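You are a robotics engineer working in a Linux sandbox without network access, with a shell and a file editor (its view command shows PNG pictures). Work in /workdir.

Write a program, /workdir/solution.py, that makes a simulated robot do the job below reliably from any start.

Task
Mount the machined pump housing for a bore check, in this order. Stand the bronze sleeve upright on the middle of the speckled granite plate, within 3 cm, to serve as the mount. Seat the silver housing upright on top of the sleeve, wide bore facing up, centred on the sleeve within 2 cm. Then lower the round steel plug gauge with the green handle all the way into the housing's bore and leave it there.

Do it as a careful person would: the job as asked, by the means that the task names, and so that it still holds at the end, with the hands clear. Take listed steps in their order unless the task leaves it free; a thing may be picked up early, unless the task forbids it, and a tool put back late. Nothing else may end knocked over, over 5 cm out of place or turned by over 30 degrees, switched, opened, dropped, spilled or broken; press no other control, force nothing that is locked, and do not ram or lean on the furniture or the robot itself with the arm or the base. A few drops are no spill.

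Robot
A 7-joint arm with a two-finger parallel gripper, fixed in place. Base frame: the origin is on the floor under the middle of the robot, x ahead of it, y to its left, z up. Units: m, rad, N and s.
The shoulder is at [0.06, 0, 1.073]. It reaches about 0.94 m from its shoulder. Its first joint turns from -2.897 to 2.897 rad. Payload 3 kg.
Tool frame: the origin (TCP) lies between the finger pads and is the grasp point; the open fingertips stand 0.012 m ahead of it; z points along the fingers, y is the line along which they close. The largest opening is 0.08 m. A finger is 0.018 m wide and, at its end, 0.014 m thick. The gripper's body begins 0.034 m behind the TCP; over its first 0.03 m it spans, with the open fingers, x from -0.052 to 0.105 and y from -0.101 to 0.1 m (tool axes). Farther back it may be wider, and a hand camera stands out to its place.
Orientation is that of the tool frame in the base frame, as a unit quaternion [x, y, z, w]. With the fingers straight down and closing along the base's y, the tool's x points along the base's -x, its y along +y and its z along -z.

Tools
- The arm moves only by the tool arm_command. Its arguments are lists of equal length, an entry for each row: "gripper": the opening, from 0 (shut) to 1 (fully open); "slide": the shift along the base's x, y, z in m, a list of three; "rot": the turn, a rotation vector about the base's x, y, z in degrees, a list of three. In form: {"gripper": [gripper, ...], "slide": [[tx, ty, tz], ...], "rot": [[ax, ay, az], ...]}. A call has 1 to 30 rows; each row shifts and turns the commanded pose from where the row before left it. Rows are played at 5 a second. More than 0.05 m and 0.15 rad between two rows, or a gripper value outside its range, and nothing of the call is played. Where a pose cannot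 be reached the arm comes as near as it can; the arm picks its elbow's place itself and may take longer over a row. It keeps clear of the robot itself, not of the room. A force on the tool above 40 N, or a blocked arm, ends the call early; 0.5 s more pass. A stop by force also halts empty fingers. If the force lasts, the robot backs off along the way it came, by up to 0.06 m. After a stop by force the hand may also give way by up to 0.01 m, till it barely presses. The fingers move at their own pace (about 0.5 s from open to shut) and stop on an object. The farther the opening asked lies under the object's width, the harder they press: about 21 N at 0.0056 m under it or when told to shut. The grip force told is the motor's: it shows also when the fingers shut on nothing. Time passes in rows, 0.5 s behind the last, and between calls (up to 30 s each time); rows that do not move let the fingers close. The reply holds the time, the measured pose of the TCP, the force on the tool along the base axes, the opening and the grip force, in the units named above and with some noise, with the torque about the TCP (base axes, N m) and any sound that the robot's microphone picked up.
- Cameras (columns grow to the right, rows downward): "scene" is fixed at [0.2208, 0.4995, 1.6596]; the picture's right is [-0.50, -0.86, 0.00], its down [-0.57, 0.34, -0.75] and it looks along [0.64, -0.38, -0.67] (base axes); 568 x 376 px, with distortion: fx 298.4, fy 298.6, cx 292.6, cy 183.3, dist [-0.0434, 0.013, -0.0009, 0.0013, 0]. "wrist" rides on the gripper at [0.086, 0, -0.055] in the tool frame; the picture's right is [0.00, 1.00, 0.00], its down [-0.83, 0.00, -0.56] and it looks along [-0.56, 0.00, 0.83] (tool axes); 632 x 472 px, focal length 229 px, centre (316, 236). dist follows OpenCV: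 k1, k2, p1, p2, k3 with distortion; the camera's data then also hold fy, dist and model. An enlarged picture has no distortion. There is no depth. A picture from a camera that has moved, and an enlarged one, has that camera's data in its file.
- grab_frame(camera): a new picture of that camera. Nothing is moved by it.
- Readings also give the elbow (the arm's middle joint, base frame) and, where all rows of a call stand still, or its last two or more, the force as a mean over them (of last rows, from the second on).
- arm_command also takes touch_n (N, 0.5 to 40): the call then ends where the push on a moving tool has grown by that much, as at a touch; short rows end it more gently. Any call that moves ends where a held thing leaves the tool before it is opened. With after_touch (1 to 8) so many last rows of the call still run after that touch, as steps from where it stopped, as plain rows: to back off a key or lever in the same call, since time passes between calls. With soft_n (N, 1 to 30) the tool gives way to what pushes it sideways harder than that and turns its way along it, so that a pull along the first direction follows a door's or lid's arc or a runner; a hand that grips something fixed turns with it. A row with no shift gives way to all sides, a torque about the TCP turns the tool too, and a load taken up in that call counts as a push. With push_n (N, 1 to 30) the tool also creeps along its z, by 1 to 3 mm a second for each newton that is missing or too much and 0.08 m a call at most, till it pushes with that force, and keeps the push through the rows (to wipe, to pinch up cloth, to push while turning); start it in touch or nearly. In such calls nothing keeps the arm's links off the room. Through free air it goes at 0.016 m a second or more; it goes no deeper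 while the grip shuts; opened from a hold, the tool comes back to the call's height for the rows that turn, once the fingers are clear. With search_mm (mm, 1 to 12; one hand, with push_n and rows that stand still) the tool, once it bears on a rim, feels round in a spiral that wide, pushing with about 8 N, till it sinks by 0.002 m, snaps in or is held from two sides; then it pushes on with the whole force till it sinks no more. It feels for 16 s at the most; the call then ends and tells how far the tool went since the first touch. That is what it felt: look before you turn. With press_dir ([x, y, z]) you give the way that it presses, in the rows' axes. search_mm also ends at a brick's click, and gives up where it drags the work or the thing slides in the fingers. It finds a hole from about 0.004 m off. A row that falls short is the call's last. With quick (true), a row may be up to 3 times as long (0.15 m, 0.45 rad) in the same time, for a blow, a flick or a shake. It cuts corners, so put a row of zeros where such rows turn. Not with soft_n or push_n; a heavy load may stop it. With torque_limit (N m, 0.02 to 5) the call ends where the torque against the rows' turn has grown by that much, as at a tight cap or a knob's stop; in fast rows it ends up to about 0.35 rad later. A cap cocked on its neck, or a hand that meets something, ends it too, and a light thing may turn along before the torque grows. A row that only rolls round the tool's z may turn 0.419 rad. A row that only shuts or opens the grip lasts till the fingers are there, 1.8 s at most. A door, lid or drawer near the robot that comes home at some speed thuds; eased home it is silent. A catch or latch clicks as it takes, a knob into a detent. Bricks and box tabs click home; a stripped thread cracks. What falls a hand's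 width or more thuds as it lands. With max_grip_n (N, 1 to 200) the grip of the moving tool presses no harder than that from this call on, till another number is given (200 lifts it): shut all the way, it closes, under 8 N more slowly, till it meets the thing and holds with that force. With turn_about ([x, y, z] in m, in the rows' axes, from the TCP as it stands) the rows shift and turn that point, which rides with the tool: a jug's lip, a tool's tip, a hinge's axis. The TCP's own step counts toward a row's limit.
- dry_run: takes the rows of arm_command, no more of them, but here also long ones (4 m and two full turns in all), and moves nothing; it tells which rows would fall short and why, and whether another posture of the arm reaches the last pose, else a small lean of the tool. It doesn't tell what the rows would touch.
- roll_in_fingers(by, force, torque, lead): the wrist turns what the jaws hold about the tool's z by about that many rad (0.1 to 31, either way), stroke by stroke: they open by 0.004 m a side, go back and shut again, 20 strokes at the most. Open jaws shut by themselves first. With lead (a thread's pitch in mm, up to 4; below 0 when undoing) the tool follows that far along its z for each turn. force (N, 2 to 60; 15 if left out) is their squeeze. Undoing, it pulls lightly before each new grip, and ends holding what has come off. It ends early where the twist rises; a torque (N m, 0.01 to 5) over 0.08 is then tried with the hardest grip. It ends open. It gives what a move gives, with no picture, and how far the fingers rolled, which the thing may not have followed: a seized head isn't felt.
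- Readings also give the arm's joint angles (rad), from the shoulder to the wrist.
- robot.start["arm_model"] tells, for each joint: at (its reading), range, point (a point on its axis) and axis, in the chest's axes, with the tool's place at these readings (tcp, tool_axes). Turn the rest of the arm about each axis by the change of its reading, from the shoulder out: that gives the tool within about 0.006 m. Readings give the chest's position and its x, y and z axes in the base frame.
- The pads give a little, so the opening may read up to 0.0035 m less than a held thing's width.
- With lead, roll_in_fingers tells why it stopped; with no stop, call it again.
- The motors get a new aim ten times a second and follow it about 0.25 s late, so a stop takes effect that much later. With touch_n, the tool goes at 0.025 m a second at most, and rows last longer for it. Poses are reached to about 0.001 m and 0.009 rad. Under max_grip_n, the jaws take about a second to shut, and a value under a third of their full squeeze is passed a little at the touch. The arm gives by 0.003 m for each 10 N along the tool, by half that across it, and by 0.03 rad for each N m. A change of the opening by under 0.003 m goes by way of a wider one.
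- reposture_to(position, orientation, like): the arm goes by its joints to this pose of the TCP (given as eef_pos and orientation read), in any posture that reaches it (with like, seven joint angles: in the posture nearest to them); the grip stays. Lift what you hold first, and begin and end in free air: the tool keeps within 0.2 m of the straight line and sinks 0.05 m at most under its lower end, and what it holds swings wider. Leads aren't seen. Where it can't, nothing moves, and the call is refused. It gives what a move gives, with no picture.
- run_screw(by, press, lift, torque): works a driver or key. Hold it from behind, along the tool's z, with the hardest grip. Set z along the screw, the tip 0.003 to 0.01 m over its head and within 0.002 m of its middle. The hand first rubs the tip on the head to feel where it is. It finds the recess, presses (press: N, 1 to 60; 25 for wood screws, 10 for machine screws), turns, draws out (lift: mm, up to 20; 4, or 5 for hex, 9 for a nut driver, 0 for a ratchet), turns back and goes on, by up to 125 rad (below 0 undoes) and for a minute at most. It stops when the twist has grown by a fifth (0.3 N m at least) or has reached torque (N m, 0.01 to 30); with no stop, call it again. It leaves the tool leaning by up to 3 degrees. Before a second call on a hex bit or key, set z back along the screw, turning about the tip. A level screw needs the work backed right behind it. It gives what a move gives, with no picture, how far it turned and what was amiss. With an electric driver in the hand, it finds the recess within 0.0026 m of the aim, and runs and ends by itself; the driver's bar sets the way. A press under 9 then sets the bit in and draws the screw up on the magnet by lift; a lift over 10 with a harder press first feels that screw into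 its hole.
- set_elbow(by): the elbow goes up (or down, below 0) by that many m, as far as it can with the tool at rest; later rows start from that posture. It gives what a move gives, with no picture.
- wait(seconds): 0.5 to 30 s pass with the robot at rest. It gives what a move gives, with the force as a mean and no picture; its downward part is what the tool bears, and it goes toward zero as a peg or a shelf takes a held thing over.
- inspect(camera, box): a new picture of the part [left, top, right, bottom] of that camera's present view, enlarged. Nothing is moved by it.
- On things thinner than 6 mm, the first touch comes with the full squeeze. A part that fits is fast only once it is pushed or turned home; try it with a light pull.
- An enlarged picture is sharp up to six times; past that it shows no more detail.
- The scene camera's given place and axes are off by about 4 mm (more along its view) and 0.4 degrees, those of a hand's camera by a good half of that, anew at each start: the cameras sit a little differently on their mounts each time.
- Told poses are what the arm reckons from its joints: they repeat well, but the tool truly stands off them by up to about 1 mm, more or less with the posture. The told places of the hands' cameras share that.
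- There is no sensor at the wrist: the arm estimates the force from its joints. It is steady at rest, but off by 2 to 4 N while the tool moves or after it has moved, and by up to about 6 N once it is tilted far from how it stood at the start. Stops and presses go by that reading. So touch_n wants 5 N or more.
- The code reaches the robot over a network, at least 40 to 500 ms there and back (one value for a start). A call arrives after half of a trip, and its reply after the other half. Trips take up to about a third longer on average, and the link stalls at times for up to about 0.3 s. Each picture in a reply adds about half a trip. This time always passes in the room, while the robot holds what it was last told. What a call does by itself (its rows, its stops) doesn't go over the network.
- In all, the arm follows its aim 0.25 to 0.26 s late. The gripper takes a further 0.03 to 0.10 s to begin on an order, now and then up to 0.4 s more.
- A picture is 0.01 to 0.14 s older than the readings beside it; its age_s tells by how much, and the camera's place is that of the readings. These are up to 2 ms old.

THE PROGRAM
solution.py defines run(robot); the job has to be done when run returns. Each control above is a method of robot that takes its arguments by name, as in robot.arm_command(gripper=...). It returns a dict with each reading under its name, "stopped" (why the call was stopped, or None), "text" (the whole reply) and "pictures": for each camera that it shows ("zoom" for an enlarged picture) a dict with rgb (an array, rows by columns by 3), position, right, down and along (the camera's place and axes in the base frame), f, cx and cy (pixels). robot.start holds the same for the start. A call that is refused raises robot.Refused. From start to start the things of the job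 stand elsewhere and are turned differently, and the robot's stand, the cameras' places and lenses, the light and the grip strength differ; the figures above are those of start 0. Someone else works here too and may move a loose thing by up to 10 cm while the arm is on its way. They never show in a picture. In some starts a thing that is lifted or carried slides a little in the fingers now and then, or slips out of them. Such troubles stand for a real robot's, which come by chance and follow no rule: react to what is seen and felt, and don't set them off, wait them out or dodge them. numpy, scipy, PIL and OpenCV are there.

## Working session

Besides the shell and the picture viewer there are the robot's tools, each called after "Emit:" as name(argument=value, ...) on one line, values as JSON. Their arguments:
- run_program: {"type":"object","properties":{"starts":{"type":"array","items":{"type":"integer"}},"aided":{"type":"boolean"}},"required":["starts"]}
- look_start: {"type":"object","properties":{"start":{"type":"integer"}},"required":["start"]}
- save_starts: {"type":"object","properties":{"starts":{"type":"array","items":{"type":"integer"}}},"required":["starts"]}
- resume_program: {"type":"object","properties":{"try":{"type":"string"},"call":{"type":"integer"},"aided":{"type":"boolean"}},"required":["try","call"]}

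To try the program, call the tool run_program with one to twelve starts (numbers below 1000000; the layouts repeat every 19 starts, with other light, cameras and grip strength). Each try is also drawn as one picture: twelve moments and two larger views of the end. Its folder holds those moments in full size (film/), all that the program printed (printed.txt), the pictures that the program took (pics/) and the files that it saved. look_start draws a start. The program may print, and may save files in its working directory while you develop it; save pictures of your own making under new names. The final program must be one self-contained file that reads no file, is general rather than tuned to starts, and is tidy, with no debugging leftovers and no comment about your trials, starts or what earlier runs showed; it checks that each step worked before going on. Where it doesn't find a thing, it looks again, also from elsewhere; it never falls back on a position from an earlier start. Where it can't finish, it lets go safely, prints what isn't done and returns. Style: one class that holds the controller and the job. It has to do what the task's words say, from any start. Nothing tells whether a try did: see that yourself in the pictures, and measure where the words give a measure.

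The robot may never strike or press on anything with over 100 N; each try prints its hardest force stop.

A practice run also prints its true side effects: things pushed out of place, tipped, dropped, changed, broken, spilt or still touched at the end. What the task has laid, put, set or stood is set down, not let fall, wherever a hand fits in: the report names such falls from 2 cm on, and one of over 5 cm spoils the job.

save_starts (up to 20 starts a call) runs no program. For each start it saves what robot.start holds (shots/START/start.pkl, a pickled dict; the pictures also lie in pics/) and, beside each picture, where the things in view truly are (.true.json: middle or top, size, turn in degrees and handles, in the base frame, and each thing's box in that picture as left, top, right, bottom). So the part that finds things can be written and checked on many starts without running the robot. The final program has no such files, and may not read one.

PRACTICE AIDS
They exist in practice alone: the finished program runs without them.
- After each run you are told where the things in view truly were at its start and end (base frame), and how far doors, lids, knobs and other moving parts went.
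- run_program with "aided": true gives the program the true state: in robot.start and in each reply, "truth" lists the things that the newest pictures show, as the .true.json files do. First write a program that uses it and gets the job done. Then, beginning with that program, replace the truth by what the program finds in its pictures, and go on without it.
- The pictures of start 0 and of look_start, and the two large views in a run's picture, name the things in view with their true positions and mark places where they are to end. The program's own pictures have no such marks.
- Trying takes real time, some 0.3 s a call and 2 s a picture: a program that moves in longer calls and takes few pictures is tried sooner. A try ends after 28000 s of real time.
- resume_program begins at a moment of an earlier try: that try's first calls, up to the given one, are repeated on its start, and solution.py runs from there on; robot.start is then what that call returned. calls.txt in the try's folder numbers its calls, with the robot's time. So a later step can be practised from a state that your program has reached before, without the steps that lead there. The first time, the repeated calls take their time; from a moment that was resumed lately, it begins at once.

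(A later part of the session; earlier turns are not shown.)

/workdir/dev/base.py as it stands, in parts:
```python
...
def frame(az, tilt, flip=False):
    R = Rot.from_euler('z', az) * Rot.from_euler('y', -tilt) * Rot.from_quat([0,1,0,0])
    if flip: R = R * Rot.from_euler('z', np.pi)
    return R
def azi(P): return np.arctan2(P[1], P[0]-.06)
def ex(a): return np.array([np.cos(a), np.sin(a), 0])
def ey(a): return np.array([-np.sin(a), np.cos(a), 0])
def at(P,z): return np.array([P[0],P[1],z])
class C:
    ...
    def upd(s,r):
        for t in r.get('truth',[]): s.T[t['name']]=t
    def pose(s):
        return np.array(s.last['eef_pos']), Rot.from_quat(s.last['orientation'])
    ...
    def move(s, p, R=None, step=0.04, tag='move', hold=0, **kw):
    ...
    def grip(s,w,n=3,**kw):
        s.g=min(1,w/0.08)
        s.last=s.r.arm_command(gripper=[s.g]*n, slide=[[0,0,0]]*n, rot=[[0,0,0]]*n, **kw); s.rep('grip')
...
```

Emit:
run_program(starts=[12], aided=true)

```text
start 12: the program ran to its end; ended at 290 s after 209 calls; force stops 0; side effects: none; picture: runs/008_start12/film.png
truly, at the start (base frame, m): bronze sleeve middle [0.433, 0.274, 0.927], turned 1.0 degrees; granite surface plate middle [0.658, 0.176, 0.925], turned -137.0 degrees; machined pump housing middle [0.507, 0.407, 0.944], turned -137.0 degrees; plug gauge middle [0.415, 0.575, 0.962], turned 50.0 degrees; No 2 housing's bore top [0.509, 0.406, 0.934], turned -113.0 degrees
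truly, at the end (base frame, m): bronze sleeve middle [0.433, 0.274, 0.927], turned 1.0 degrees; granite surface plate middle [0.658, 0.176, 0.925], turned -137.0 degrees; machined pump housing middle [0.505, 0.401, 0.944], turned -143.0 degrees; plug gauge middle [0.415, 0.575, 0.962], turned 50.0 degrees; No 2 housing's bore top [0.508, 0.4, 0.934], turned -119.0 degrees; blotted card middle [0.177, 0.601, 0.9], its own corners [[0.105, 0.619, 0.9], [0.195, 0.529, 0.9], [0.249, 0.583, 0.9], [0.159, 0.673, 0.9]], 100% lying open; inspection card middle [0.349, 0.774, 0.901], turned -135.0 degrees
0 depth 0.3 [] [0.509 0.406 0.934] -137.0
10 depth 0.2 [] [0.509 0.406 0.934] -137.0
20 depth 3.6 [] [0.509 0.406 0.934] -137.0
30 depth 28.0 0.0115 [0.509 0.406 0.934] -137.0
40 depth 27.9 0.0115 [0.509 0.406 0.934] -140.0
50 depth 28.1 0.0115 [0.508 0.405 0.934] -140.0
60 depth 28.8 0.0115 [0.508 0.405 0.934] -139.0
70 depth 27.8 0.0114 [0.508 0.405 0.934] -139.0
80 depth 14.6 [] [0.508 0.405 0.934] -138.0
90 depth 12.9 [] [0.508 0.405 0.934] -138.0
100 depth 13.0 [] [0.508 0.405 0.934] -138.0
110 depth 15.2 [] [0.508 0.405 0.934] -138.0
120 depth 28.2 0.0115 [0.508 0.405 0.934] -138.0
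130 depth 28.5 0.0115 [0.508 0.405 0.934] -138.0
140 depth 28.7 0.0115 [0.508 0.405 0.934] -138.0
150 depth 28.5 0.0114 [0.508 0.405 0.934] -138.0
160 depth 28.2 0.0115 [0.507 0.405 0.934] -139.0
170 depth -7.7 [] [0.507 0.405 0.934] -138.0
180 depth -7.6 [] [0.507 0.405 0.934] -138.0
190 depth -7.5 [] [0.507 0.405 0.934] -138.0
200 depth -7.4 [] [0.507 0.405 0.934] -138.0
210 depth -7.4 [] [0.507 0.405 0.934] -138.0
220 depth 28.3 0.0115 [0.507 0.405 0.934] -138.0
230 depth 27.7 0.0117 [0.507 0.405 0.934] -138.0
240 depth 28.1 0.0221 [0.507 0.405 0.934] -138.0
250 depth -6.6 [] [0.508 0.4   0.934] -138.0
260 depth -6.9 [] [0.508 0.4   0.934] -138.0
270 depth 3.9 [] [0.508 0.4   0.934] -138.0
280 depth 3.8 [] [0.508 0.4   0.934] -138.0
290 depth 3.7 [] [0.508 0.4   0.934] -138.0
300 depth 6.8 [] [0.508 0.4   0.934] -138.0
310 depth 25.3 0.0115 [0.508 0.4   0.934] -138.0
320 depth 25.4 0.0115 [0.508 0.4   0.934] -143.0
330 depth 28.6 0.0115 [0.508 0.4   0.934] -143.0
340 depth 6.3 [] [0.508 0.4   0.934] -143.0
350 depth 0.3 [] [0.508 0.4   0.934] -143.0
```

```bash
cd /workdir && cat > dev/e3.py <<'EOF'
import json
S0=np.array([.06,0,1.073])
def stretch(p,R):
    z=R.apply([0,0,1]); F=np.array(p)-.207*z-S0; a=F@z
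    return np.hypot(a,np.linalg.norm(F-a*z)-.088)
def lean(pts,az,least=0):
    for d in range(least,50):
        if all(stretch(p,frame(az,np.radians(d)))<.70 for p in pts): break
    return np.radians(d)
def run(robot):
    c = C(robot); T=c.T; log=[]
    def snap(tag,P=None,half=.08,names=()):
        r=robot.grab_frame(camera='wrist'); c.upd(r); w=r['pictures']['wrist']; z=None
        if P is not None:
            d = np.array(P) - w['position']; zz = d @ w['along']
            u = w['cx'] + w['f'] * (d @ w['right'])/zz; v = w['cy'] + w['f'] * (d @ w['down'])/zz
            h = w['f']*half/zz
            box = [int(np.clip(u-h,0,620)), int(np.clip(v-h,0,460)), int(np.clip(u+h,12,632)), int(np.clip(v+h,12,472))]
            z=robot.inspect(camera='wrist', box=box)['pictures']['zoom']
        log.append(dict(tag=tag,wrist=w,zoom=z,truth=dict(T),p=c.pose()[0],q=c.pose()[1].as_quat(),opening=c.last['opening']))
        pickle.dump(log,open('log.pkl','wb'))
        for n in names:
            for k,t in T.items():
                if n in k: print('    ',tag,k,t.get('centre',t.get('top')),'yaw',t.get('yaw'),'tilt',t.get('tilt'),t.get('foot_top_z'))
    def ctr(n): return np.array(T[n]['centre'])
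    def bore():
        h=T['machined pump housing']; y=np.radians(h['yaw']+110)
        return np.array(T["No 2 housing's bore"]['top']) if "No 2 housing's bore" in T else np.array(h['centre'])+.0028*ex(y)
    def hover(P,top,az,tag,names):
        for back in (0,.02,.04,.06,.08):
            p=at(P,top+.11)-back*ex(azi(P)); th=lean([p],az)
            if th<.3: break
        c.move(p,frame(az,th),step=.05); snap(tag,at(P,top),.075,names)
    def held():
        return c.last['opening']>.002
    a=azi(c.p); c.move(S0*[1,1,0]+ex(a)*.48+Z*1.31,frame(a,0),step=.05); snap('survey0')
    a=np.mean([azi(ctr(n)) for n in ('bronze sleeve','plug gauge','granite surface plate','machined pump housing')])
    c.move(S0*[1,1,0]+ex(a)*.52+Z*1.31,frame(a,0),step=.05); snap('survey1')
    pl=ctr('granite surface plate'); ap=azi(pl)
    for k in range(3):
        P=ctr('bronze sleeve'); a=azi(P); c.g=1
        if T['bronze sleeve']['tilt']>10: return
        if k==0: hover(P,.954,a+.7,'sleeve_a',['sleeve']); hover(P,.954,a-.7,'sleeve_b',['sleeve'])
        P=ctr('bronze sleeve'); hover(P,.954,a,'sleeve',['sleeve']); P=ctr('bronze sleeve')
        th=lean([at(pl,1.04)],ap); z0=T['bronze sleeve']['foot_top_z'][1]
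        c.move(at(P,z0+.03),frame(a,th)); snap('sleeve_low',None,names=['sleeve'])
        if np.linalg.norm(ctr('bronze sleeve')-P)>.003: c.move(at(P,1.1)); continue
        c.move(at(P,z0-.02),touch_n=8); c.grip(0)
        c.move(at(P,1.09),step=.02); snap('sleeve_up',names=['sleeve'])
        if held(): c.move(at(pl,1.09)-.03*ex(ap),frame(ap,th),step=.03); snap('sleeve_over',names=['sleeve','plate'])
        if not held(): c.move(at(c.p,1.15)); snap('lost',names=['sleeve']); continue
        pl=ctr('granite surface plate')
        c.move(at(pl,1.0)); c.move(at(pl,.97),step=.003,touch_n=5); c.grip(.08); c.move(at(pl,1.03),step=.02)
        hover(pl,1.004,ap,'sleeve_done',['sleeve']); break
    for k in range(3):
        if T['machined pump housing']['tilt']>10: return
        P=bore(); c.g=.45; c.move(at(c.p,1.13)); hover(P,.988,azi(P),'housing',['hous'])
        if np.linalg.norm(bore()-P)>.01: P=bore(); hover(P,.988,azi(P),'housing',['hous'])
        P=bore(); a0=azi(P); S=ctr('bronze sleeve'); z0=T['machined pump housing']['foot_top_z'][1]
        best=None
        for ang in (45,55,135,145):
            d=np.radians(T['machined pump housing']['yaw']+ang); a=a0+(d-a0)%np.pi-np.pi/2
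            side=np.sign(ex(d)@ey(a)); G=P+ex(d)*.0425; G2=S+side*ey(ap)*.0425
            th=max(lean([at(G,z0+.03),at(G,z0-.02)],a),lean([at(G2,1.105)],ap))
            cost=th+.2*abs(a-a0)
            if best is None or cost<best[0]: best=(cost,ang,a,side,G,th)
        _,ang,a,side,G,th=best; print('grip',ang,np.degrees(a-a0),side,np.degrees(th))
        c.move(at(G,z0+.03),frame(a,th)); snap('housing_low',names=['hous'])
        if np.linalg.norm(bore()-P)>.003: c.move(at(G,1.1)); continue
        c.move(at(G,z0-.019),touch_n=8); c.grip(0)
        c.move(at(G,1.02),step=.01,hold=2); snap('housing_lift',names=['hous'])
        if held(): c.move(at(G,1.12)-.04*ex(a0),step=.02,hold=2); snap('housing_up',names=['hous'])
        G=S+side*ey(ap)*.0425
        if held(): c.move(at(G,1.13)-.06*ex(ap)+side*.06*ey(ap),frame(ap,th),step=.03,hold=2); snap('housing_near',names=['hous','sleeve'])
        S=ctr('bronze sleeve'); G=S+side*ey(ap)*.0425
        if held(): c.move(at(G,1.1),step=.02,hold=2); snap('housing_over',names=['hous','sleeve'])
        if not held(): c.move(at(c.p,1.15)); snap('lost',names=['hous']); continue
        c.move(at(G,1.06),step=.003,touch_n=12); snap('housing_down',names=['hous','sleeve'])
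        c.grip(.036); c.move(at(G,1.13),step=.02); hover(S,1.092,ap,'housing_done',['hous','sleeve']); break
    B=bore()
    for k in range(3):
        if T['plug gauge']['tilt']>10: return
        P=ctr('plug gauge'); c.g=.7; c.move(at(c.p,1.2)); hover(P,1.025,azi(P),'gauge',['gauge'])
        if np.linalg.norm(ctr('plug gauge')-P)>.01: P=ctr('plug gauge'); hover(P,1.025,azi(P),'gauge',['gauge'])
        P=ctr('plug gauge'); a=azi(P); z0=T['plug gauge']['foot_top_z'][1]
        yaw=np.radians(T['plug gauge']['yaw']+22.5); a+= (yaw-a+np.pi/8)%(np.pi/4)-np.pi/8
        th=max(lean([at(B,1.215)],azi(B)),lean([at(P,1.06)],a))
        c.move(at(P,z0+.03),frame(a,th)); snap('gauge_low',names=['gauge'])
        if np.linalg.norm(ctr('plug gauge')-P)>.003: c.move(at(P,1.15)); continue
        c.move(at(P,z0-.022),touch_n=8); c.grip(0)
        c.move(at(P,1.09),step=.02,hold=2); snap('gauge_up',names=['gauge'])
        u=(P-B)*[1,1,0]; u/=np.linalg.norm(u)
        if held(): c.move(at(B+u*.16,1.09),frame(azi(B),th),step=.03)
        if held(): c.move(at(B+u*.16,1.21),step=.03)
        if held(): c.move(at(B,1.21),step=.02,hold=2); snap('gauge_over',at(B,1.1),.07,names=['gauge','hous'])
        if not held(): c.move(at(c.p,1.2)); snap('lost',names=['gauge']); continue
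        B=bore(); off=np.random.default_rng(int(abs(B[0])*1000)).normal(size=2)*.0015; print('off',off); B=B+[*off,0]
        c.move(at(B,1.21)); c.move(at(B,1.17),step=.003,touch_n=6); snap('gauge_rim',at(B,1.1),.07,names=['gauge','hous'])
        c.move(c.p,hold=5,push_n=8,search_mm=5,press_dir=[0,0,-1]); c.p,c.R=c.pose()
        c.move(at(c.p,1.13),step=.003,touch_n=12); snap('gauge_in',at(B,1.1),.07,names=['gauge','hous'])
        c.grip(.06); c.move(at(c.p,1.21),step=.02); hover(B,1.163,azi(B),'gauge_done',['gauge','hous','sleeve']); break
EOF
cat dev/base.py dev/e3.py > solution.py
```

```text
(no output)
```

Emit:
run_program(starts=[0,1,2,3,11,14], aided=true)

```text
start 0: the program ran to its end; ended at 95 s after 79 calls; force stops 0; side effects: none; picture: runs/009_start0/film.png
truly, at the start (base frame, m): bronze sleeve middle [0.512, -0.065, 0.927], turned 178.0 degrees; granite surface plate middle [0.793, -0.259, 0.925], turned -119.0 degrees; machined pump housing middle [0.841, 0.024, 0.944], turned -73.0 degrees; plug gauge middle [0.698, 0.247, 0.962], turned -26.0 degrees; No 2 housing's bore top [0.843, 0.026, 0.934], turned -49.0 degrees
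truly, at the end (base frame, m): bronze sleeve middle [0.793, -0.259, 0.977], turned 167.0 degrees; granite surface plate middle [0.793, -0.259, 0.925], turned -119.0 degrees; machined pump housing middle [0.791, -0.26, 1.048], turned -74.0 degrees; plug gauge middle [0.793, -0.259, 1.102], turned -87.0 degrees; No 2 housing's bore top [0.793, -0.259, 1.038], turned -50.0 degrees
truly, parts that move: parts scale tare button slides from 0 (shut) to 2 (open) mm: -0 at the start, -0 to -0 on the way, -0 at the end
21.5 stopped in row 10: the force on the tool changed by as much as was asked; the commanded pose now lies on the row's line, as far along as the tool got {'stopped in row 10': "the force on the tool changed by as much as was asked; the commanded pose now lies on the row's line, as far along as the tool got"}
     gauge_rim plug gauge [0.794, -0.259, 1.145] yaw -87.0 tilt 1 [1.082, 1.208]
     gauge_rim machined pump housing [0.791, -0.26, 1.048] yaw -74.0 tilt 0 [1.004, 1.092]
     gauge_rim No 2 housing's bore [0.793, -0.259, 1.038] yaw -50.0 tilt None None
move t 88.6 p [ 0.7936 -0.2572  1.1429] err [ -0.6   1.  -42.3] [-13.9 -30.6   2.4] F [0.2, 0.2, -5.3] M [-0.08, 0.35, -0.14] op 0.0202 21.0 stopped in row 6: it sank and bears again, or is held from two sides; the commanded pose is now the measured one {'mean force': [-1.61, 0.17, -4.85], 'the tool went since the first touch': [-0.0002, 0.0007, -0.0398], 'stopped in row 6': 'it sank and bears again, or is held from two sides; the commanded pose is now the measured one'}
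move t 90.1 p [ 0.7936 -0.2572  1.1429] err [ 0.   0.  12.9] [-1.9  0.3 -0.4] F [0.8, 1.0, -4.7] M [-0.08, 0.28, -0.07] op 0.0202 20.9 stopped in row 4: the force on the tool changed by as much as was asked; the commanded pose now lies on the row's line, as far along as the tool got {'stopped in row 4': "the force on the tool changed by as much as was asked; the commanded pose now lies on the row's line, as far along as the tool got"}
     gauge_in plug gauge [0.793, -0.259, 1.102] yaw -87.0 tilt 0 [1.04, 1.165]
     gauge_in machined pump housing [0.791, -0.26, 1.048] yaw -74.0 tilt 0 [1.004, 1.092]
     gauge_in No 2 housing's bore [0.793, -0.259, 1.038] yaw -50.0 tilt None None
grip t 91.8 p [ 0.7936 -0.2572  1.1429] err [0. 0. 0.] [0. 0. 0.] F [0.4, 0.1, -0.3] M [-0.06, 0.16, 0.1] op 0.0602 0.1  {'mean force': [0.42, 0.23, -1.2]}
move t 93.3 p [ 0.7934 -0.257   1.2098] err [-0.2  0.2 -0.2] [ 1.9 -0.3  0.4] F [1.6, 1.9, -1.5] M [-0.22, 0.23, 0.03] op 0.0602 0.1  
move t 94.4 p [ 0.7545 -0.2443  1.273 ] err [-1.   0.3 -0. ] [ 1.  -7.1 -2.8] F [-1.4, 0.9, -1.3] M [-0.15, 0.05, 0.04] op 0.0602 0.0  
     gauge_done plug gauge [0.793, -0.259, 1.102] yaw -87.0 tilt 0 [1.04, 1.165]
     gauge_done machined pump housing [0.791, -0.26, 1.048] yaw -74.0 tilt 0 [1.004, 1.092]
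     gauge_done No 2 housing's bore [0.793, -0.259, 1.038] yaw -50.0 tilt None None
     gauge_done bronze sleeve [0.793, -0.259, 0.977] yaw 167.0 tilt 0 [0.95, 1.004]

start 1: the program ran to its end; ended at 119 s after 79 calls; force stops 0; side effects: none; picture: runs/009_start1/film.png
truly, at the start (base frame, m): bronze sleeve middle [0.525, -0.072, 0.927], turned -50.0 degrees; granite surface plate middle [0.773, -0.197, 0.925], turned 92.0 degrees; machined pump housing middle [0.893, 0.146, 0.944], turned -65.0 degrees; plug gauge middle [0.641, 0.186, 0.962], turned 169.0 degrees; No 2 housing's bore top [0.895, 0.148, 0.934], turned -41.0 degrees; blotted card middle [0.6, 0.3, 0.9], its own corners [[0.562, 0.363, 0.9], [0.562, 0.237, 0.9], [0.638, 0.236, 0.9], [0.638, 0.363, 0.9]], 100% lying open
truly, at the end (base frame, m): bronze sleeve middle [0.773, -0.196, 0.977], turned -57.0 degrees; granite surface plate middle [0.773, -0.197, 0.925], turned 92.0 degrees; machined pump housing middle [0.772, -0.195, 1.048], turned -66.0 degrees; plug gauge middle [0.774, -0.193, 1.102], turned 146.0 degrees; No 2 housing's bore top [0.774, -0.193, 1.038], turned -42.0 degrees
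truly, parts that move: parts scale tare button slides from 0 (shut) to 2 (open) mm: -0 at the start, -0 to -0 on the way, -0 at the end
 row 8: the force on the tool changed by as much as was asked; the commanded pose now lies on the row's line, as far along as the tool got {'stopped in row 8': "the force on the tool changed by as much as was asked; the commanded pose now lies on the row's line, as far along as the tool got"}
     gauge_rim plug gauge [0.771, -0.197, 1.155] yaw 142.0 tilt 0 [1.092, 1.217]
     gauge_rim machined pump housing [0.772, -0.196, 1.048] yaw -68.0 tilt 0 [1.004, 1.092]
     gauge_rim No 2 housing's bore [0.774, -0.194, 1.038] yaw -44.0 tilt None None
move t 111.7 p [ 0.774  -0.1941  1.1421] err [  2.2   3.9 -51.9] [ 1.1  4.7 56.8] F [-2.2, -0.4, -4.9] M [0.15, -0.3, -0.06] op 0.0202 37.9 stopped in row 6: it sank and bears again, or is held from two sides; the commanded pose is now the measured one {'mean force': [0.87, 0.77, -2.98], 'the tool went since the first touch': [0.0025, 0.0039, -0.0521], 'stopped in row 6': 'it sank and bears again, or is held from two sides; the commanded pose is now the measured one'}
move t 113.4 p [ 0.774  -0.1941  1.1421] err [ 0.   0.  12.1] [0. 0. 0.] F [-2.6, -0.4, -6.2] M [0.16, -0.27, -0.03] op 0.0202 38.3 stopped in row 5: the force on the tool changed by as much as was asked; the commanded pose now lies on the row's line, as far along as the tool got {'stopped in row 5': "the force on the tool changed by as much as was asked; the commanded pose now lies on the row's line, as far along as the tool got"}
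     gauge_in plug gauge [0.774, -0.193, 1.103] yaw 146.0 tilt 0 [1.04, 1.165]
     gauge_in machined pump housing [0.772, -0.195, 1.048] yaw -66.0 tilt 0 [1.004, 1.092]
     gauge_in No 2 housing's bore [0.774, -0.193, 1.038] yaw -42.0 tilt None None
grip t 115.4 p [ 0.7741 -0.1941  1.1421] err [0.1 0.  0. ] [ 0.2  2.  -0. ] F [-1.8, -0.1, -0.1] M [0.07, -0.28, -0.05] op 0.0603 0.0  {'mean force': [-1.99, -0.14, -0.95]}
move t 116.9 p [ 0.7738 -0.1937  1.2098] err [-0.2  0.4 -0.2] [-1.8  2.2 -0.2] F [-1.7, 0.6, -1.6] M [0.06, -0.26, -0.17] op 0.0603 0.0  
move t 118.0 p [ 0.7525 -0.1918  1.2727] err [ 0.4 -0.1 -0.3] [ 0.6  0.4 -0.2] F [0.0, 1.4, -0.5] M [0.0, -0.08, -0.19] op 0.0603 0.1  
     gauge_done plug gauge [0.774, -0.193, 1.102] yaw 146.0 tilt 0 [1.04, 1.165]
     gauge_done machined pump housing [0.772, -0.195, 1.048] yaw -66.0 tilt 0 [1.004, 1.092]
     gauge_done No 2 housing's bore [0.774, -0.193, 1.038] yaw -42.0 tilt None None
     gauge_done bronze sleeve [0.773, -0.196, 0.977] yaw -57.0 tilt 0 [0.95, 1.004]

start 2: the program ran to its end; ended at 107 s after 86 calls; force stops 0; side effects: none; picture: runs/009_start2/film.png
truly, at the start (base frame, m): bronze sleeve middle [0.441, 0.398, 0.927], turned -48.0 degrees; granite surface plate middle [0.672, 0.257, 0.925], turned 22.0 degrees; machined pump housing middle [0.583, 0.575, 0.944], turned -54.0 degrees; plug gauge middle [0.361, 0.658, 0.962], turned 116.0 degrees; No 2 housing's bore top [0.585, 0.578, 0.934], turned -30.0 degrees; blotted card middle [0.177, 0.601, 0.9], its own corners [[0.105, 0.619, 0.9], [0.195, 0.529, 0.9], [0.249, 0.583, 0.9], [0.159, 0.673, 0.9]], 100% lying open; parts scale tare button middle [0.101, 0.732, 0.919], slid to -0.0 (shut 0.0, open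 0.002); parts scale middle [0.123, 0.832, 0.909], turned -45.0 degrees
truly, at the end (base frame, m): bronze sleeve middle [0.671, 0.257, 0.977], turned -72.0 degrees; granite surface plate middle [0.672, 0.257, 0.925], turned 22.0 degrees; machined pump housing middle [0.668, 0.257, 1.048], turned -113.0 degrees; plug gauge middle [0.671, 0.256, 1.102], turned 46.0 degrees; No 2 housing's bore top [0.671, 0.256, 1.038], turned -89.0 degrees
truly, parts that move: parts scale tare button slides from 0 (shut) to 2 (open) mm: -0 at the start, -0 to -0 on the way, -0 at the end
-0.11] op 0.0203 36.9 stopped in row 8: the force on the tool changed by as much as was asked; the commanded pose now lies on the row's line, as far along as the tool got {'stopped in row 8': "the force on the tool changed by as much as was asked; the commanded pose now lies on the row's line, as far along as the tool got"}
     gauge_rim plug gauge [0.671, 0.257, 1.152] yaw 45.0 tilt 0 [1.09, 1.215]
     gauge_rim machined pump housing [0.668, 0.257, 1.048] yaw -113.0 tilt 0 [1.004, 1.092]
     gauge_rim No 2 housing's bore [0.671, 0.257, 1.038] yaw -89.0 tilt None None
move t 100.7 p [0.6722 0.2567 1.1429] err [  0.2  -1.2 -49.9] [ 6.7 -2.7 14.1] F [-0.9, -0.1, -6.9] M [0.13, -0.11, -0.08] op 0.0203 36.4 stopped in row 6: it sank and bears again, or is held from two sides; the commanded pose is now the measured one {'mean force': [-0.14, -0.18, -5.5], 'the tool went since the first touch': [0.0004, -0.0005, -0.0499], 'stopped in row 6': 'it sank and bears again, or is held from two sides; the commanded pose is now the measured one'}
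move t 102.2 p [0.6722 0.2567 1.1429] err [ 0.   0.  12.9] [-0.4  2.   0. ] F [0.3, -0.4, -7.7] M [0.03, 0.02, -0.16] op 0.0203 37.2 stopped in row 4: the force on the tool changed by as much as was asked; the commanded pose now lies on the row's line, as far along as the tool got {'stopped in row 4': "the force on the tool changed by as much as was asked; the commanded pose now lies on the row's line, as far along as the tool got"}
     gauge_in plug gauge [0.671, 0.257, 1.103] yaw 46.0 tilt 0 [1.04, 1.165]
     gauge_in machined pump housing [0.668, 0.257, 1.048] yaw -113.0 tilt 0 [1.004, 1.092]
     gauge_in No 2 housing's bore [0.671, 0.256, 1.038] yaw -89.0 tilt None None
grip t 104.1 p [0.6723 0.2567 1.1429] err [0.1 0.  0. ] [0. 0. 0.] F [0.1, -0.6, -0.2] M [0.17, 0.03, -0.15] op 0.0603 0.1  {'mean force': [-0.05, -0.58, -1.49]}
move t 105.5 p [0.6718 0.2571 1.2094] err [-0.4  0.4 -0.6] [0. 0. 0.] F [0.5, -1.2, -0.6] M [0.26, -0.02, -0.35] op 0.0603 0.1  
move t 106.6 p [0.671  0.2558 1.2727] err [-0.7  0.  -0.3] [ 3.8 -3.1  0.7] F [1.3, -0.4, -1.1] M [0.26, -0.06, -0.1] op 0.0603 0.0  
     gauge_done plug gauge [0.671, 0.256, 1.102] yaw 46.0 tilt 0 [1.04, 1.165]
     gauge_done machined pump housing [0.668, 0.257, 1.048] yaw -113.0 tilt 0 [1.004, 1.092]
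     gauge_done No 2 housing's bore [0.671, 0.256, 1.038] yaw -89.0 tilt None None
     gauge_done bronze sleeve [0.671, 0.257, 0.977] yaw -72.0 tilt 0 [0.95, 1.004]

start 3: the program ran to its end; ended at 91 s after 79 calls; force stops 0; side effects: none; picture: runs/009_start3/film.png
truly, at the start (base frame, m): bronze sleeve middle [0.249, 0.356, 0.927], turned -179.0 degrees; granite surface plate middle [0.629, 0.12, 0.925], turned -51.0 degrees; machined pump housing middle [0.59, 0.477, 0.944], turned 8.0 degrees; plug gauge middle [0.43, 0.389, 0.962], turned -73.0 degrees; No 2 housing's bore top [0.588, 0.479, 0.934], turned 32.0 degrees; blotted card middle [0.141, 0.566, 0.9], its own corners [[0.07, 0.584, 0.9], [0.159, 0.494, 0.9], [0.213, 0.548, 0.9], [0.123, 0.637, 0.9]], 100% lying open
truly, at the end (base frame, m): bronze sleeve middle [0.63, 0.121, 0.977], turned 131.0 degrees; granite surface plate middle [0.629, 0.12, 0.925], turned -51.0 degrees; machined pump housing middle [0.631, 0.119, 1.048], turned -33.0 degrees; plug gauge middle [0.632, 0.121, 1.149], turned -100.0 degrees; No 2 housing's bore top [0.631, 0.122, 1.038], turned -9.0 degrees
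truly, parts that move: parts scale tare button slides from 0 (shut) to 2 (open) mm: -0 at the start, -0 to -0 on the way, -0 at the end
 M [-0.06, 0.07, -0.06] op 0.0204 36.6 stopped in row 8: the force on the tool changed by as much as was asked; the commanded pose now lies on the row's line, as far along as the tool got {'stopped in row 8': "the force on the tool changed by as much as was asked; the commanded pose now lies on the row's line, as far along as the tool got"}
     gauge_rim plug gauge [0.632, 0.124, 1.155] yaw -100.0 tilt 0 [1.092, 1.217]
     gauge_rim machined pump housing [0.63, 0.119, 1.048] yaw -33.0 tilt 0 [1.004, 1.092]
     gauge_rim No 2 housing's bore [0.631, 0.122, 1.038] yaw -9.0 tilt None None
move t 84.8 p [0.6316 0.1208 1.1889] err [ 0.2 -2.9 -5.6] [12.7 13.4  6. ] F [0.0, -0.4, -4.9] M [-0.13, 0.06, -0.19] op 0.0204 36.9 stopped in row 6: it sank and bears again, or is held from two sides; the commanded pose is now the measured one {'mean force': [0.78, -1.12, 0.19], 'the tool went since the first touch': [0.0004, -0.003, -0.0056], 'stopped in row 6': 'it sank and bears again, or is held from two sides; the commanded pose is now the measured one'}
move t 86.2 p [0.6316 0.1207 1.1888] err [ 0.  -0.1 58.8] [ 2.   0.2 -0. ] F [0.2, -0.5, -5.8] M [0.01, 0.08, -0.05] op 0.0204 37.4 stopped in row 4: the force on the tool changed by as much as was asked; the commanded pose now lies on the row's line, as far along as the tool got {'stopped in row 4': "the force on the tool changed by as much as was asked; the commanded pose now lies on the row's line, as far along as the tool got"}
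     gauge_in plug gauge [0.632, 0.121, 1.149] yaw -100.0 tilt 1 [1.085, 1.212]
     gauge_in machined pump housing [0.631, 0.119, 1.048] yaw -33.0 tilt 0 [1.004, 1.092]
     gauge_in No 2 housing's bore [0.631, 0.122, 1.038] yaw -9.0 tilt None None
grip t 88.0 p [0.6316 0.1206 1.1889] err [ 0.  -0.1  0.1] [0. 0. 0.] F [1.2, -0.2, 2.1] M [-0.07, 0.08, -0.16] op 0.0602 0.0  {'mean force': [1.13, -0.45, 0.39]}
move t 89.1 p [0.6311 0.1204 1.2104] err [-0.5 -0.3  0.4] [0. 0. 0.] F [1.5, 0.3, -1.5] M [0.07, 0.11, -0.14] op 0.0602 0.0  
move t 90.1 p [0.6304 0.1245 1.2735] err [-0.7  0.1  0.5] [0. 0. 2.] F [1.0, -0.6, 0.6] M [-0.08, 0.07, -0.09] op 0.0602 0.0  
     gauge_done plug gauge [0.632, 0.121, 1.149] yaw -100.0 tilt 1 [1.085, 1.212]
     gauge_done machined pump housing [0.631, 0.119, 1.048] yaw -33.0 tilt 0 [1.004, 1.092]
     gauge_done No 2 housing's bore [0.631, 0.122, 1.038] yaw -9.0 tilt None None
     gauge_done bronze sleeve [0.63, 0.121, 0.977] yaw 131.0 tilt 0 [0.95, 1.004]

start 11: the program ran to its end; ended at 131 s after 79 calls; force stops 0; side effects: none; picture: runs/009_start11/film.png
truly, at the start (base frame, m): bronze sleeve middle [0.393, 0.354, 0.927], turned -81.0 degrees; granite surface plate middle [0.8, 0.361, 0.925], turned 82.0 degrees; machined pump housing middle [0.462, 0.667, 0.944], turned 58.0 degrees; plug gauge middle [0.527, 0.494, 0.962], turned 154.0 degrees; No 2 housing's bore top [0.46, 0.668, 0.934], turned 82.0 degrees
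truly, at the end (base frame, m): bronze sleeve middle [0.799, 0.361, 0.977], turned -102.0 degrees; granite surface plate middle [0.8, 0.361, 0.925], turned 82.0 degrees; machined pump housing middle [0.802, 0.365, 1.048], turned 63.0 degrees; plug gauge middle [0.799, 0.365, 1.102], turned 139.0 degrees; No 2 housing's bore top [0.799, 0.365, 1.038], turned 87.0 degrees
 -0.16, 0.13] op 0.0202 42.0 stopped in row 8: the force on the tool changed by as much as was asked; the commanded pose now lies on the row's line, as far along as the tool got {'stopped in row 8': "the force on the tool changed by as much as was asked; the commanded pose now lies on the row's line, as far along as the tool got"}
     gauge_rim plug gauge [0.796, 0.364, 1.154] yaw 139.0 tilt 0 [1.092, 1.217]
     gauge_rim machined pump housing [0.802, 0.364, 1.048] yaw 63.0 tilt 0 [1.004, 1.092]
     gauge_rim No 2 housing's bore [0.799, 0.364, 1.038] yaw 87.0 tilt None None
move t 120.7 p [0.7991 0.3644 1.1434] err [  2.5   1.4 -52. ] [  3.1 -12.8  14.8] F [1.6, 0.3, -2.5] M [0.24, -0.16, 0.07] op 0.0202 41.6 stopped in row 6: it sank and bears again, or is held from two sides; the commanded pose is now the measured one {'mean force': [-1.05, -0.6, -3.25], 'the tool went since the first touch': [0.0023, 0.0016, -0.052], 'stopped in row 6': 'it sank and bears again, or is held from two sides; the commanded pose is now the measured one'}
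move t 122.8 p [0.7993 0.3644 1.1433] err [ 0.2  0.  13.3] [-1.8  1.5 -2.3] F [-0.7, -0.1, -4.1] M [0.18, -0.28, 0.09] op 0.0202 41.8 stopped in row 5: the force on the tool changed by as much as was asked; the commanded pose now lies on the row's line, as far along as the tool got {'stopped in row 5': "the force on the tool changed by as much as was asked; the commanded pose now lies on the row's line, as far along as the tool got"}
     gauge_in plug gauge [0.799, 0.365, 1.103] yaw 139.0 tilt 0 [1.04, 1.165]
     gauge_in machined pump housing [0.802, 0.365, 1.048] yaw 63.0 tilt 0 [1.004, 1.092]
     gauge_in No 2 housing's bore [0.799, 0.365, 1.038] yaw 87.0 tilt None None
grip t 125.8 p [0.7993 0.3644 1.1434] err [0.  0.  0.1] [0. 0. 0.] F [-2.1, 0.2, -1.6] M [0.16, -0.28, 0.11] op 0.0604 0.0  {'mean force': [-2.04, 0.16, -1.96]}
move t 127.5 p [0.7994 0.3644 1.2091] err [ 0.1  0.  -0.9] [0. 0. 0.] F [-0.8, -1.3, 1.3] M [0.16, 0.17, -0.01] op 0.0604 0.1  
move t 129.8 p [0.725  0.328  1.2732] err [-0.2  0.6  0.2] [ 3.1 -2.9  4.8] F [-1.5, -1.1, -0.5] M [0.24, 0.02, 0.18] op 0.0604 0.0  
     gauge_done plug gauge [0.799, 0.365, 1.102] yaw 139.0 tilt 0 [1.04, 1.165]
     gauge_done machined pump housing [0.802, 0.365, 1.048] yaw 63.0 tilt 0 [1.004, 1.092]
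     gauge_done No 2 housing's bore [0.799, 0.365, 1.038] yaw 87.0 tilt None None
     gauge_done bronze sleeve [0.799, 0.361, 0.977] yaw -102.0 tilt 0 [0.95, 1.004]

start 14: the program ran to its end; ended at 126 s after 103 calls; force stops 0; side effects: none; picture: runs/009_start14/film.png
truly, at the start (base frame, m): bronze sleeve middle [0.461, 0.28, 0.927], turned 19.0 degrees; granite surface plate middle [0.75, 0.276, 0.925], turned -26.0 degrees; machined pump housing middle [0.48, 0.697, 0.944], turned -70.0 degrees; plug gauge middle [0.345, 0.624, 0.962], turned -132.0 degrees; No 2 housing's bore top [0.482, 0.699, 0.934], turned -46.0 degrees; blotted card middle [0.212, 0.636, 0.9], its own corners [[0.14, 0.654, 0.9], [0.23, 0.565, 0.9], [0.284, 0.618, 0.9], [0.194, 0.708, 0.9]], 100% lying open; parts scale tare button middle [0.103, 0.704, 0.919], slid to -0.0 (shut 0.0, open 0.002)
truly, at the end (base frame, m): bronze sleeve middle [0.751, 0.275, 0.977], turned 6.0 degrees; granite surface plate middle [0.75, 0.276, 0.925], turned -26.0 degrees; machined pump housing middle [0.756, 0.271, 1.048], turned -113.0 degrees; plug gauge middle [0.759, 0.271, 1.102], turned 178.0 degrees; No 2 housing's bore top [0.759, 0.271, 1.038], turned -89.0 degrees
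truly, parts that move: parts scale tare button slides from 0 (shut) to 2 (open) mm: -0 at the start, -0 to -0 on the way, -0 at the end
00.9 p [0.7597 0.2747 1.2087] err [ 1.1  0.3 -1.3] [-2.5  2.   3.4] F [-1.8, -0.5, -6.5] M [-0.15, -0.13, 0.24] op 0.0204 22.2  
move t 103.1 p [0.7599 0.2747 1.1944] err [ 1.3  0.3 24.4] [3.1 3.  6. ] F [-0.1, 0.3, -4.4] M [-0.4, 0.17, 0.19] op 0.0204 22.2 stopped in row 8: the force on the tool changed by as much as was asked; the commanded pose now lies on the row's line, as far along as the tool got {'stopped in row 8': "the force on the tool changed by as much as was asked; the commanded pose now lies on the row's line, as far along as the tool got"}
     gauge_rim plug gauge [0.76, 0.274, 1.154] yaw 179.0 tilt 0 [1.092, 1.217]
     gauge_rim machined pump housing [0.756, 0.272, 1.048] yaw -113.0 tilt 0 [1.004, 1.092]
     gauge_rim No 2 housing's bore [0.759, 0.272, 1.038] yaw -89.0 tilt None None
move t 120.5 p [0.7576 0.2711 1.1911] err [-2.3 -3.6 -3.3] [-3.  -6.6  1.4] F [-4.8, -1.0, 0.8] M [-0.29, 0.11, 0.07] op 0.0204 22.3  {'mean force': [-0.84, 0.22, 0.63], 'the tool went since the first touch': [-0.0018, -0.0029, -0.003]}
move t 122.2 p [0.7588 0.2715 1.1867] err [ 1.2  0.4 56.7] [ 0.4 -2.  -0. ] F [-0.9, 1.1, -7.7] M [-0.3, 0.23, 0.24] op 0.0204 22.3 stopped in row 5: the force on the tool changed by as much as was asked; the commanded pose now lies on the row's line, as far along as the tool got {'stopped in row 5': "the force on the tool changed by as much as was asked; the commanded pose now lies on the row's line, as far along as the tool got"}
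     gauge_in plug gauge [0.759, 0.271, 1.147] yaw 179.0 tilt 0 [1.084, 1.21]
     gauge_in machined pump housing [0.756, 0.271, 1.048] yaw -113.0 tilt 0 [1.004, 1.092]
     gauge_in No 2 housing's bore [0.759, 0.271, 1.038] yaw -89.0 tilt None None
grip t 123.8 p [0.7589 0.2717 1.1885] err [0.1 0.2 1.8] [ 2.4 -1.8  0.6] F [-0.1, 0.7, 2.2] M [-0.31, 0.05, 0.09] op 0.0602 0.0  {'mean force': [-0.33, 0.71, -0.17]}
move t 124.8 p [0.7591 0.2717 1.2114] err [0.3 0.2 1.4] [ 2.4 -1.8  0.6] F [0.7, 2.0, 0.9] M [-0.34, 0.09, 0.09] op 0.0602 0.1  
move t 125.8 p [0.7402 0.2677 1.2747] err [0.2 0.6 1.7] [ 4.1 -2.   4.3] F [0.5, 0.1, -0.5] M [-0.15, 0.05, 0.26] op 0.0602 0.1  
     gauge_done plug gauge [0.759, 0.271, 1.102] yaw 178.0 tilt 0 [1.04, 1.165]
     gauge_done machined pump housing [0.756, 0.271, 1.048] yaw -113.0 tilt 0 [1.004, 1.092]
     gauge_done No 2 housing's bore [0.759, 0.271, 1.038] yaw -89.0 tilt None None
     gauge_done bronze sleeve [0.751, 0.275, 0.977] yaw 6.0 tilt 0 [0.95, 1.004]
```

```bash
cd /workdir/runs; for s in 2 14; do echo == $s; grep -E "^ +[a-z_]+ (bronze|plug|machined)|^grip [0-9]|left the tool|thud" 009_start$s/printed.txt | cut -c1-150; done; for s in 0 1 3 11; do echo == $s; grep -E "^ +housing_(lift|up|over|down|done) (machined)|^grip [0-9]|left the tool|thud" 009_start$s/printed.txt | cut -c1-150; done
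```

```text
== 2
     sleeve_a bronze sleeve [0.441, 0.398, 0.927] yaw -48.0 tilt 0 [0.9, 0.954]
     sleeve_b bronze sleeve [0.441, 0.398, 0.927] yaw -48.0 tilt 0 [0.9, 0.954]
     sleeve bronze sleeve [0.441, 0.398, 0.927] yaw -48.0 tilt 0 [0.9, 0.954]
     sleeve_low bronze sleeve [0.441, 0.398, 0.927] yaw -48.0 tilt 0 [0.9, 0.954]
     sleeve_up bronze sleeve [0.441, 0.398, 1.083] yaw -48.0 tilt 0 [1.056, 1.11]
     sleeve_over bronze sleeve [0.644, 0.245, 1.083] yaw -72.0 tilt 1 [1.056, 1.111]
     sleeve_done bronze sleeve [0.671, 0.257, 0.977] yaw -72.0 tilt 0 [0.95, 1.004]
     housing machined pump housing [0.583, 0.575, 0.944] yaw -54.0 tilt 0 [0.9, 0.988]
grip 45 33.24900957123431 -1.0 11.0
     housing_low machined pump housing [0.583, 0.575, 0.944] yaw -54.0 tilt 0 [0.9, 0.988]
     housing_lift machined pump housing [0.584, 0.576, 0.994] yaw -54.0 tilt 1 [0.949, 1.039]
     housing_up machined pump housing [0.558, 0.547, 1.095] yaw -54.0 tilt 1 [1.05, 1.14]
     housing_near machined pump housing [0.636, 0.179, 1.104] yaw -112.0 tilt 1 [1.059, 1.15]
     housing_near bronze sleeve [0.671, 0.257, 0.977] yaw -72.0 tilt 0 [0.95, 1.004]
     housing_over machined pump housing [0.667, 0.257, 1.074] yaw -112.0 tilt 1 [1.029, 1.12]
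     housing_over bronze sleeve [0.671, 0.257, 0.977] yaw -72.0 tilt 0 [0.95, 1.004]
     housing_down machined pump housing [0.668, 0.257, 1.048] yaw -113.0 tilt 0 [1.004, 1.092]
     housing_down bronze sleeve [0.671, 0.257, 0.977] yaw -72.0 tilt 0 [0.95, 1.004]
     housing_done machined pump housing [0.668, 0.257, 1.048] yaw -113.0 tilt 0 [1.004, 1.092]
     housing_done bronze sleeve [0.671, 0.257, 0.977] yaw -72.0 tilt 0 [0.95, 1.004]
     gauge plug gauge [0.361, 0.658, 0.962] yaw 116.0 tilt 0 [0.9, 1.025]
     gauge_low plug gauge [0.268, 0.68, 0.962] yaw 117.0 tilt 0 [0.9, 1.025]
     gauge plug gauge [0.268, 0.68, 0.962] yaw 117.0 tilt 0 [0.9, 1.025]
     gauge_low plug gauge [0.268, 0.68, 0.962] yaw 117.0 tilt 0 [0.9, 1.025]
     gauge_up plug gauge [0.268, 0.681, 1.049] yaw 117.0 tilt 0 [0.986, 1.111]
     gauge_over plug gauge [0.671, 0.258, 1.169] yaw 45.0 tilt 0 [1.106, 1.232]
     gauge_over machined pump housing [0.668, 0.257, 1.048] yaw -113.0 tilt 0 [1.004, 1.092]
     gauge_rim plug gauge [0.671, 0.257, 1.152] yaw 45.0 tilt 0 [1.09, 1.215]
     gauge_rim machined pump housing [0.668, 0.257, 1.048] yaw -113.0 tilt 0 [1.004, 1.092]
     gauge_in plug gauge [0.671, 0.257, 1.103] yaw 46.0 tilt 0 [1.04, 1.165]
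     gauge_in machined pump housing [0.668, 0.257, 1.048] yaw -113.0 tilt 0 [1.004, 1.092]
     gauge_done plug gauge [0.671, 0.256, 1.102] yaw 46.0 tilt 0 [1.04, 1.165]
     gauge_done machined pump housing [0.668, 0.257, 1.048] yaw -113.0 tilt 0 [1.004, 1.092]
     gauge_done bronze sleeve [0.671, 0.257, 0.977] yaw -72.0 tilt 0 [0.95, 1.004]
== 14
     sleeve_a bronze sleeve [0.461, 0.28, 0.927] yaw 19.0 tilt 0 [0.9, 0.954]
     sleeve_b bronze sleeve [0.461, 0.28, 0.927] yaw 19.0 tilt 0 [0.9, 0.954]
     sleeve bronze sleeve [0.461, 0.28, 0.927] yaw 19.0 tilt 0 [0.9, 0.954]
     sleeve_low bronze sleeve [0.461, 0.28, 0.927] yaw 19.0 tilt 0 [0.9, 0.954]
     sleeve_up bronze sleeve [0.461, 0.279, 1.082] yaw 19.0 tilt 0 [1.055, 1.109]
     sleeve_over bronze sleeve [0.723, 0.264, 1.082] yaw 6.0 tilt 0 [1.055, 1.109]
     sleeve_done bronze sleeve [0.751, 0.275, 0.977] yaw 6.0 tilt 0 [0.95, 1.004]
     housing machined pump housing [0.48, 0.697, 0.944] yaw -70.0 tilt 0 [0.9, 0.988]
grip 45 6.12020334630503 -1.0 14.0
     housing_low machined pump housing [0.48, 0.697, 0.944] yaw -70.0 tilt 0 [0.9, 0.988]
     housing_lift machined pump housing [0.483, 0.696, 0.991] yaw -71.0 tilt 4 [0.941, 1.042]
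     housing_up machined pump housing [0.463, 0.662, 1.087] yaw -70.0 tilt 4 [1.036, 1.137]
     housing_near machined pump housing [0.718, 0.196, 1.09] yaw -113.0 tilt 4 [1.041, 1.14]
     housing_near bronze sleeve [0.751, 0.275, 0.977] yaw 6.0 tilt 0 [0.95, 1.004]
     housing_over machined pump housing [0.751, 0.274, 1.06] yaw -113.0 tilt 4 [1.011, 1.11]
     housing_over bronze sleeve [0.751, 0.275, 0.977] yaw 6.0 tilt 0 [0.95, 1.004]
     housing_down machined pump housing [0.752, 0.274, 1.049] yaw -114.0 tilt 3 [1.001, 1.097]
     housing_down bronze sleeve [0.751, 0.275, 0.977] yaw 6.0 tilt 0 [0.95, 1.004]
     housing_done machined pump housing [0.756, 0.272, 1.048] yaw -113.0 tilt 0 [1.004, 1.092]
     housing_done bronze sleeve [0.751, 0.275, 0.977] yaw 6.0 tilt 0 [0.95, 1.004]
     gauge plug gauge [0.345, 0.624, 0.962] yaw -132.0 tilt 0 [0.9, 1.025]
     gauge_low plug gauge [0.345, 0.624, 0.962] yaw -132.0 tilt 0 [0.9, 1.025]
move t 69.6 p [0.3443 0.6236 1.0904] err [-0.7 -0.4  0.4] [ 0.9 -5.7 -0.8] F [0.3, 0.8, 1.4] M [-0.18, 0.1, 0.02] op 0.0 17.3 stopped in row 7: the he
     gauge_up plug gauge [0.349, 0.622, 0.962] yaw -133.0 tilt 0 [0.9, 1.025]
     lost plug gauge [0.349, 0.622, 0.962] yaw -133.0 tilt 0 [0.9, 1.025]
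     gauge plug gauge [0.349, 0.622, 0.962] yaw -133.0 tilt 0 [0.9, 1.025]
     gauge_low plug gauge [0.349, 0.622, 0.962] yaw -133.0 tilt 0 [0.9, 1.025]
move t 81.0 p [0.3486 0.6215 1.0901] err [-0.4 -0.5  0.1] [-0.4  2.   1.7] F [1.1, 1.3, 0.9] M [-0.2, 0.2, 0.1] op 0.0 13.9 stopped in row 7: the held
     gauge_up plug gauge [0.358, 0.614, 0.962] yaw -133.0 tilt 0 [0.9, 1.025]
     lost plug gauge [0.358, 0.614, 0.962] yaw -133.0 tilt 0 [0.9, 1.025]
     gauge plug gauge [0.358, 0.614, 0.962] yaw -133.0 tilt 0 [0.9, 1.025]
     gauge_low plug gauge [0.358, 0.614, 0.962] yaw -133.0 tilt 0 [0.9, 1.025]
     gauge_up plug gauge [0.359, 0.614, 1.049] yaw -133.0 tilt 0 [0.987, 1.112]
     gauge_over plug gauge [0.76, 0.272, 1.169] yaw 179.0 tilt 0 [1.106, 1.231]
     gauge_over machined pump housing [0.756, 0.272, 1.048] yaw -113.0 tilt 0 [1.004, 1.092]
     gauge_rim plug gauge [0.76, 0.274, 1.154] yaw 179.0 tilt 0 [1.092, 1.217]
     gauge_rim machined pump housing [0.756, 0.272, 1.048] yaw -113.0 tilt 0 [1.004, 1.092]
     gauge_in plug gauge [0.759, 0.271, 1.147] yaw 179.0 tilt 0 [1.084, 1.21]
     gauge_in machined pump housing [0.756, 0.271, 1.048] yaw -113.0 tilt 0 [1.004, 1.092]
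     gauge_done plug gauge [0.759, 0.271, 1.102] yaw 178.0 tilt 0 [1.04, 1.165]
     gauge_done machined pump housing [0.756, 0.271, 1.048] yaw -113.0 tilt 0 [1.004, 1.092]
     gauge_done bronze sleeve [0.751, 0.275, 0.977] yaw 6.0 tilt 0 [0.95, 1.004]
== 0
grip 145 -19.90184305480252 1.0 8.0
     housing_lift machined pump housing [0.841, 0.026, 0.992] yaw -74.0 tilt 3 [0.944, 1.041]
     housing_up machined pump housing [0.8, 0.024, 1.093] yaw -74.0 tilt 3 [1.044, 1.141]
     housing_over machined pump housing [0.79, -0.259, 1.072] yaw -76.0 tilt 3 [1.023, 1.12]
     housing_down machined pump housing [0.79, -0.261, 1.048] yaw -74.0 tilt 0 [1.004, 1.092]
     housing_done machined pump housing [0.791, -0.26, 1.048] yaw -74.0 tilt 0 [1.004, 1.092]
== 1
grip 145 -20.051032841677987 1.0 29.000000000000004
     housing_lift machined pump housing [0.895, 0.147, 0.994] yaw -62.0 tilt 0 [0.949, 1.038]
     housing_up machined pump housing [0.856, 0.141, 1.095] yaw -62.0 tilt 0 [1.05, 1.139]
     housing_over machined pump housing [0.772, -0.196, 1.076] yaw -68.0 tilt 1 [1.031, 1.12]
     housing_down machined pump housing [0.772, -0.196, 1.048] yaw -68.0 tilt 0 [1.004, 1.092]
     housing_done machined pump housing [0.772, -0.196, 1.048] yaw -68.0 tilt 0 [1.004, 1.092]
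== 3
grip 135 10.78578007753711 1.0 0.0
     housing_lift machined pump housing [0.589, 0.477, 0.994] yaw 8.0 tilt 0 [0.95, 1.038]
     housing_up machined pump housing [0.56, 0.451, 1.095] yaw 8.0 tilt 0 [1.05, 1.139]
     housing_over machined pump housing [0.63, 0.119, 1.074] yaw -33.0 tilt 1 [1.03, 1.119]
     housing_down machined pump housing [0.63, 0.119, 1.048] yaw -33.0 tilt 0 [1.004, 1.092]
     housing_done machined pump housing [0.63, 0.119, 1.048] yaw -33.0 tilt 0 [1.004, 1.092]
== 11
grip 55 -36.08672431787147 1.0 20.0
     housing_lift machined pump housing [0.463, 0.67, 0.995] yaw 60.0 tilt 0 [0.951, 1.04]
     housing_up machined pump housing [0.442, 0.636, 1.095] yaw 60.0 tilt 0 [1.05, 1.139]
     housing_over machined pump housing [0.802, 0.363, 1.075] yaw 63.0 tilt 0 [1.03, 1.119]
     housing_down machined pump housing [0.802, 0.363, 1.048] yaw 63.0 tilt 0 [1.004, 1.092]
     housing_done machined pump housing [0.802, 0.364, 1.048] yaw 63.0 tilt 0 [1.004, 1.092]
```

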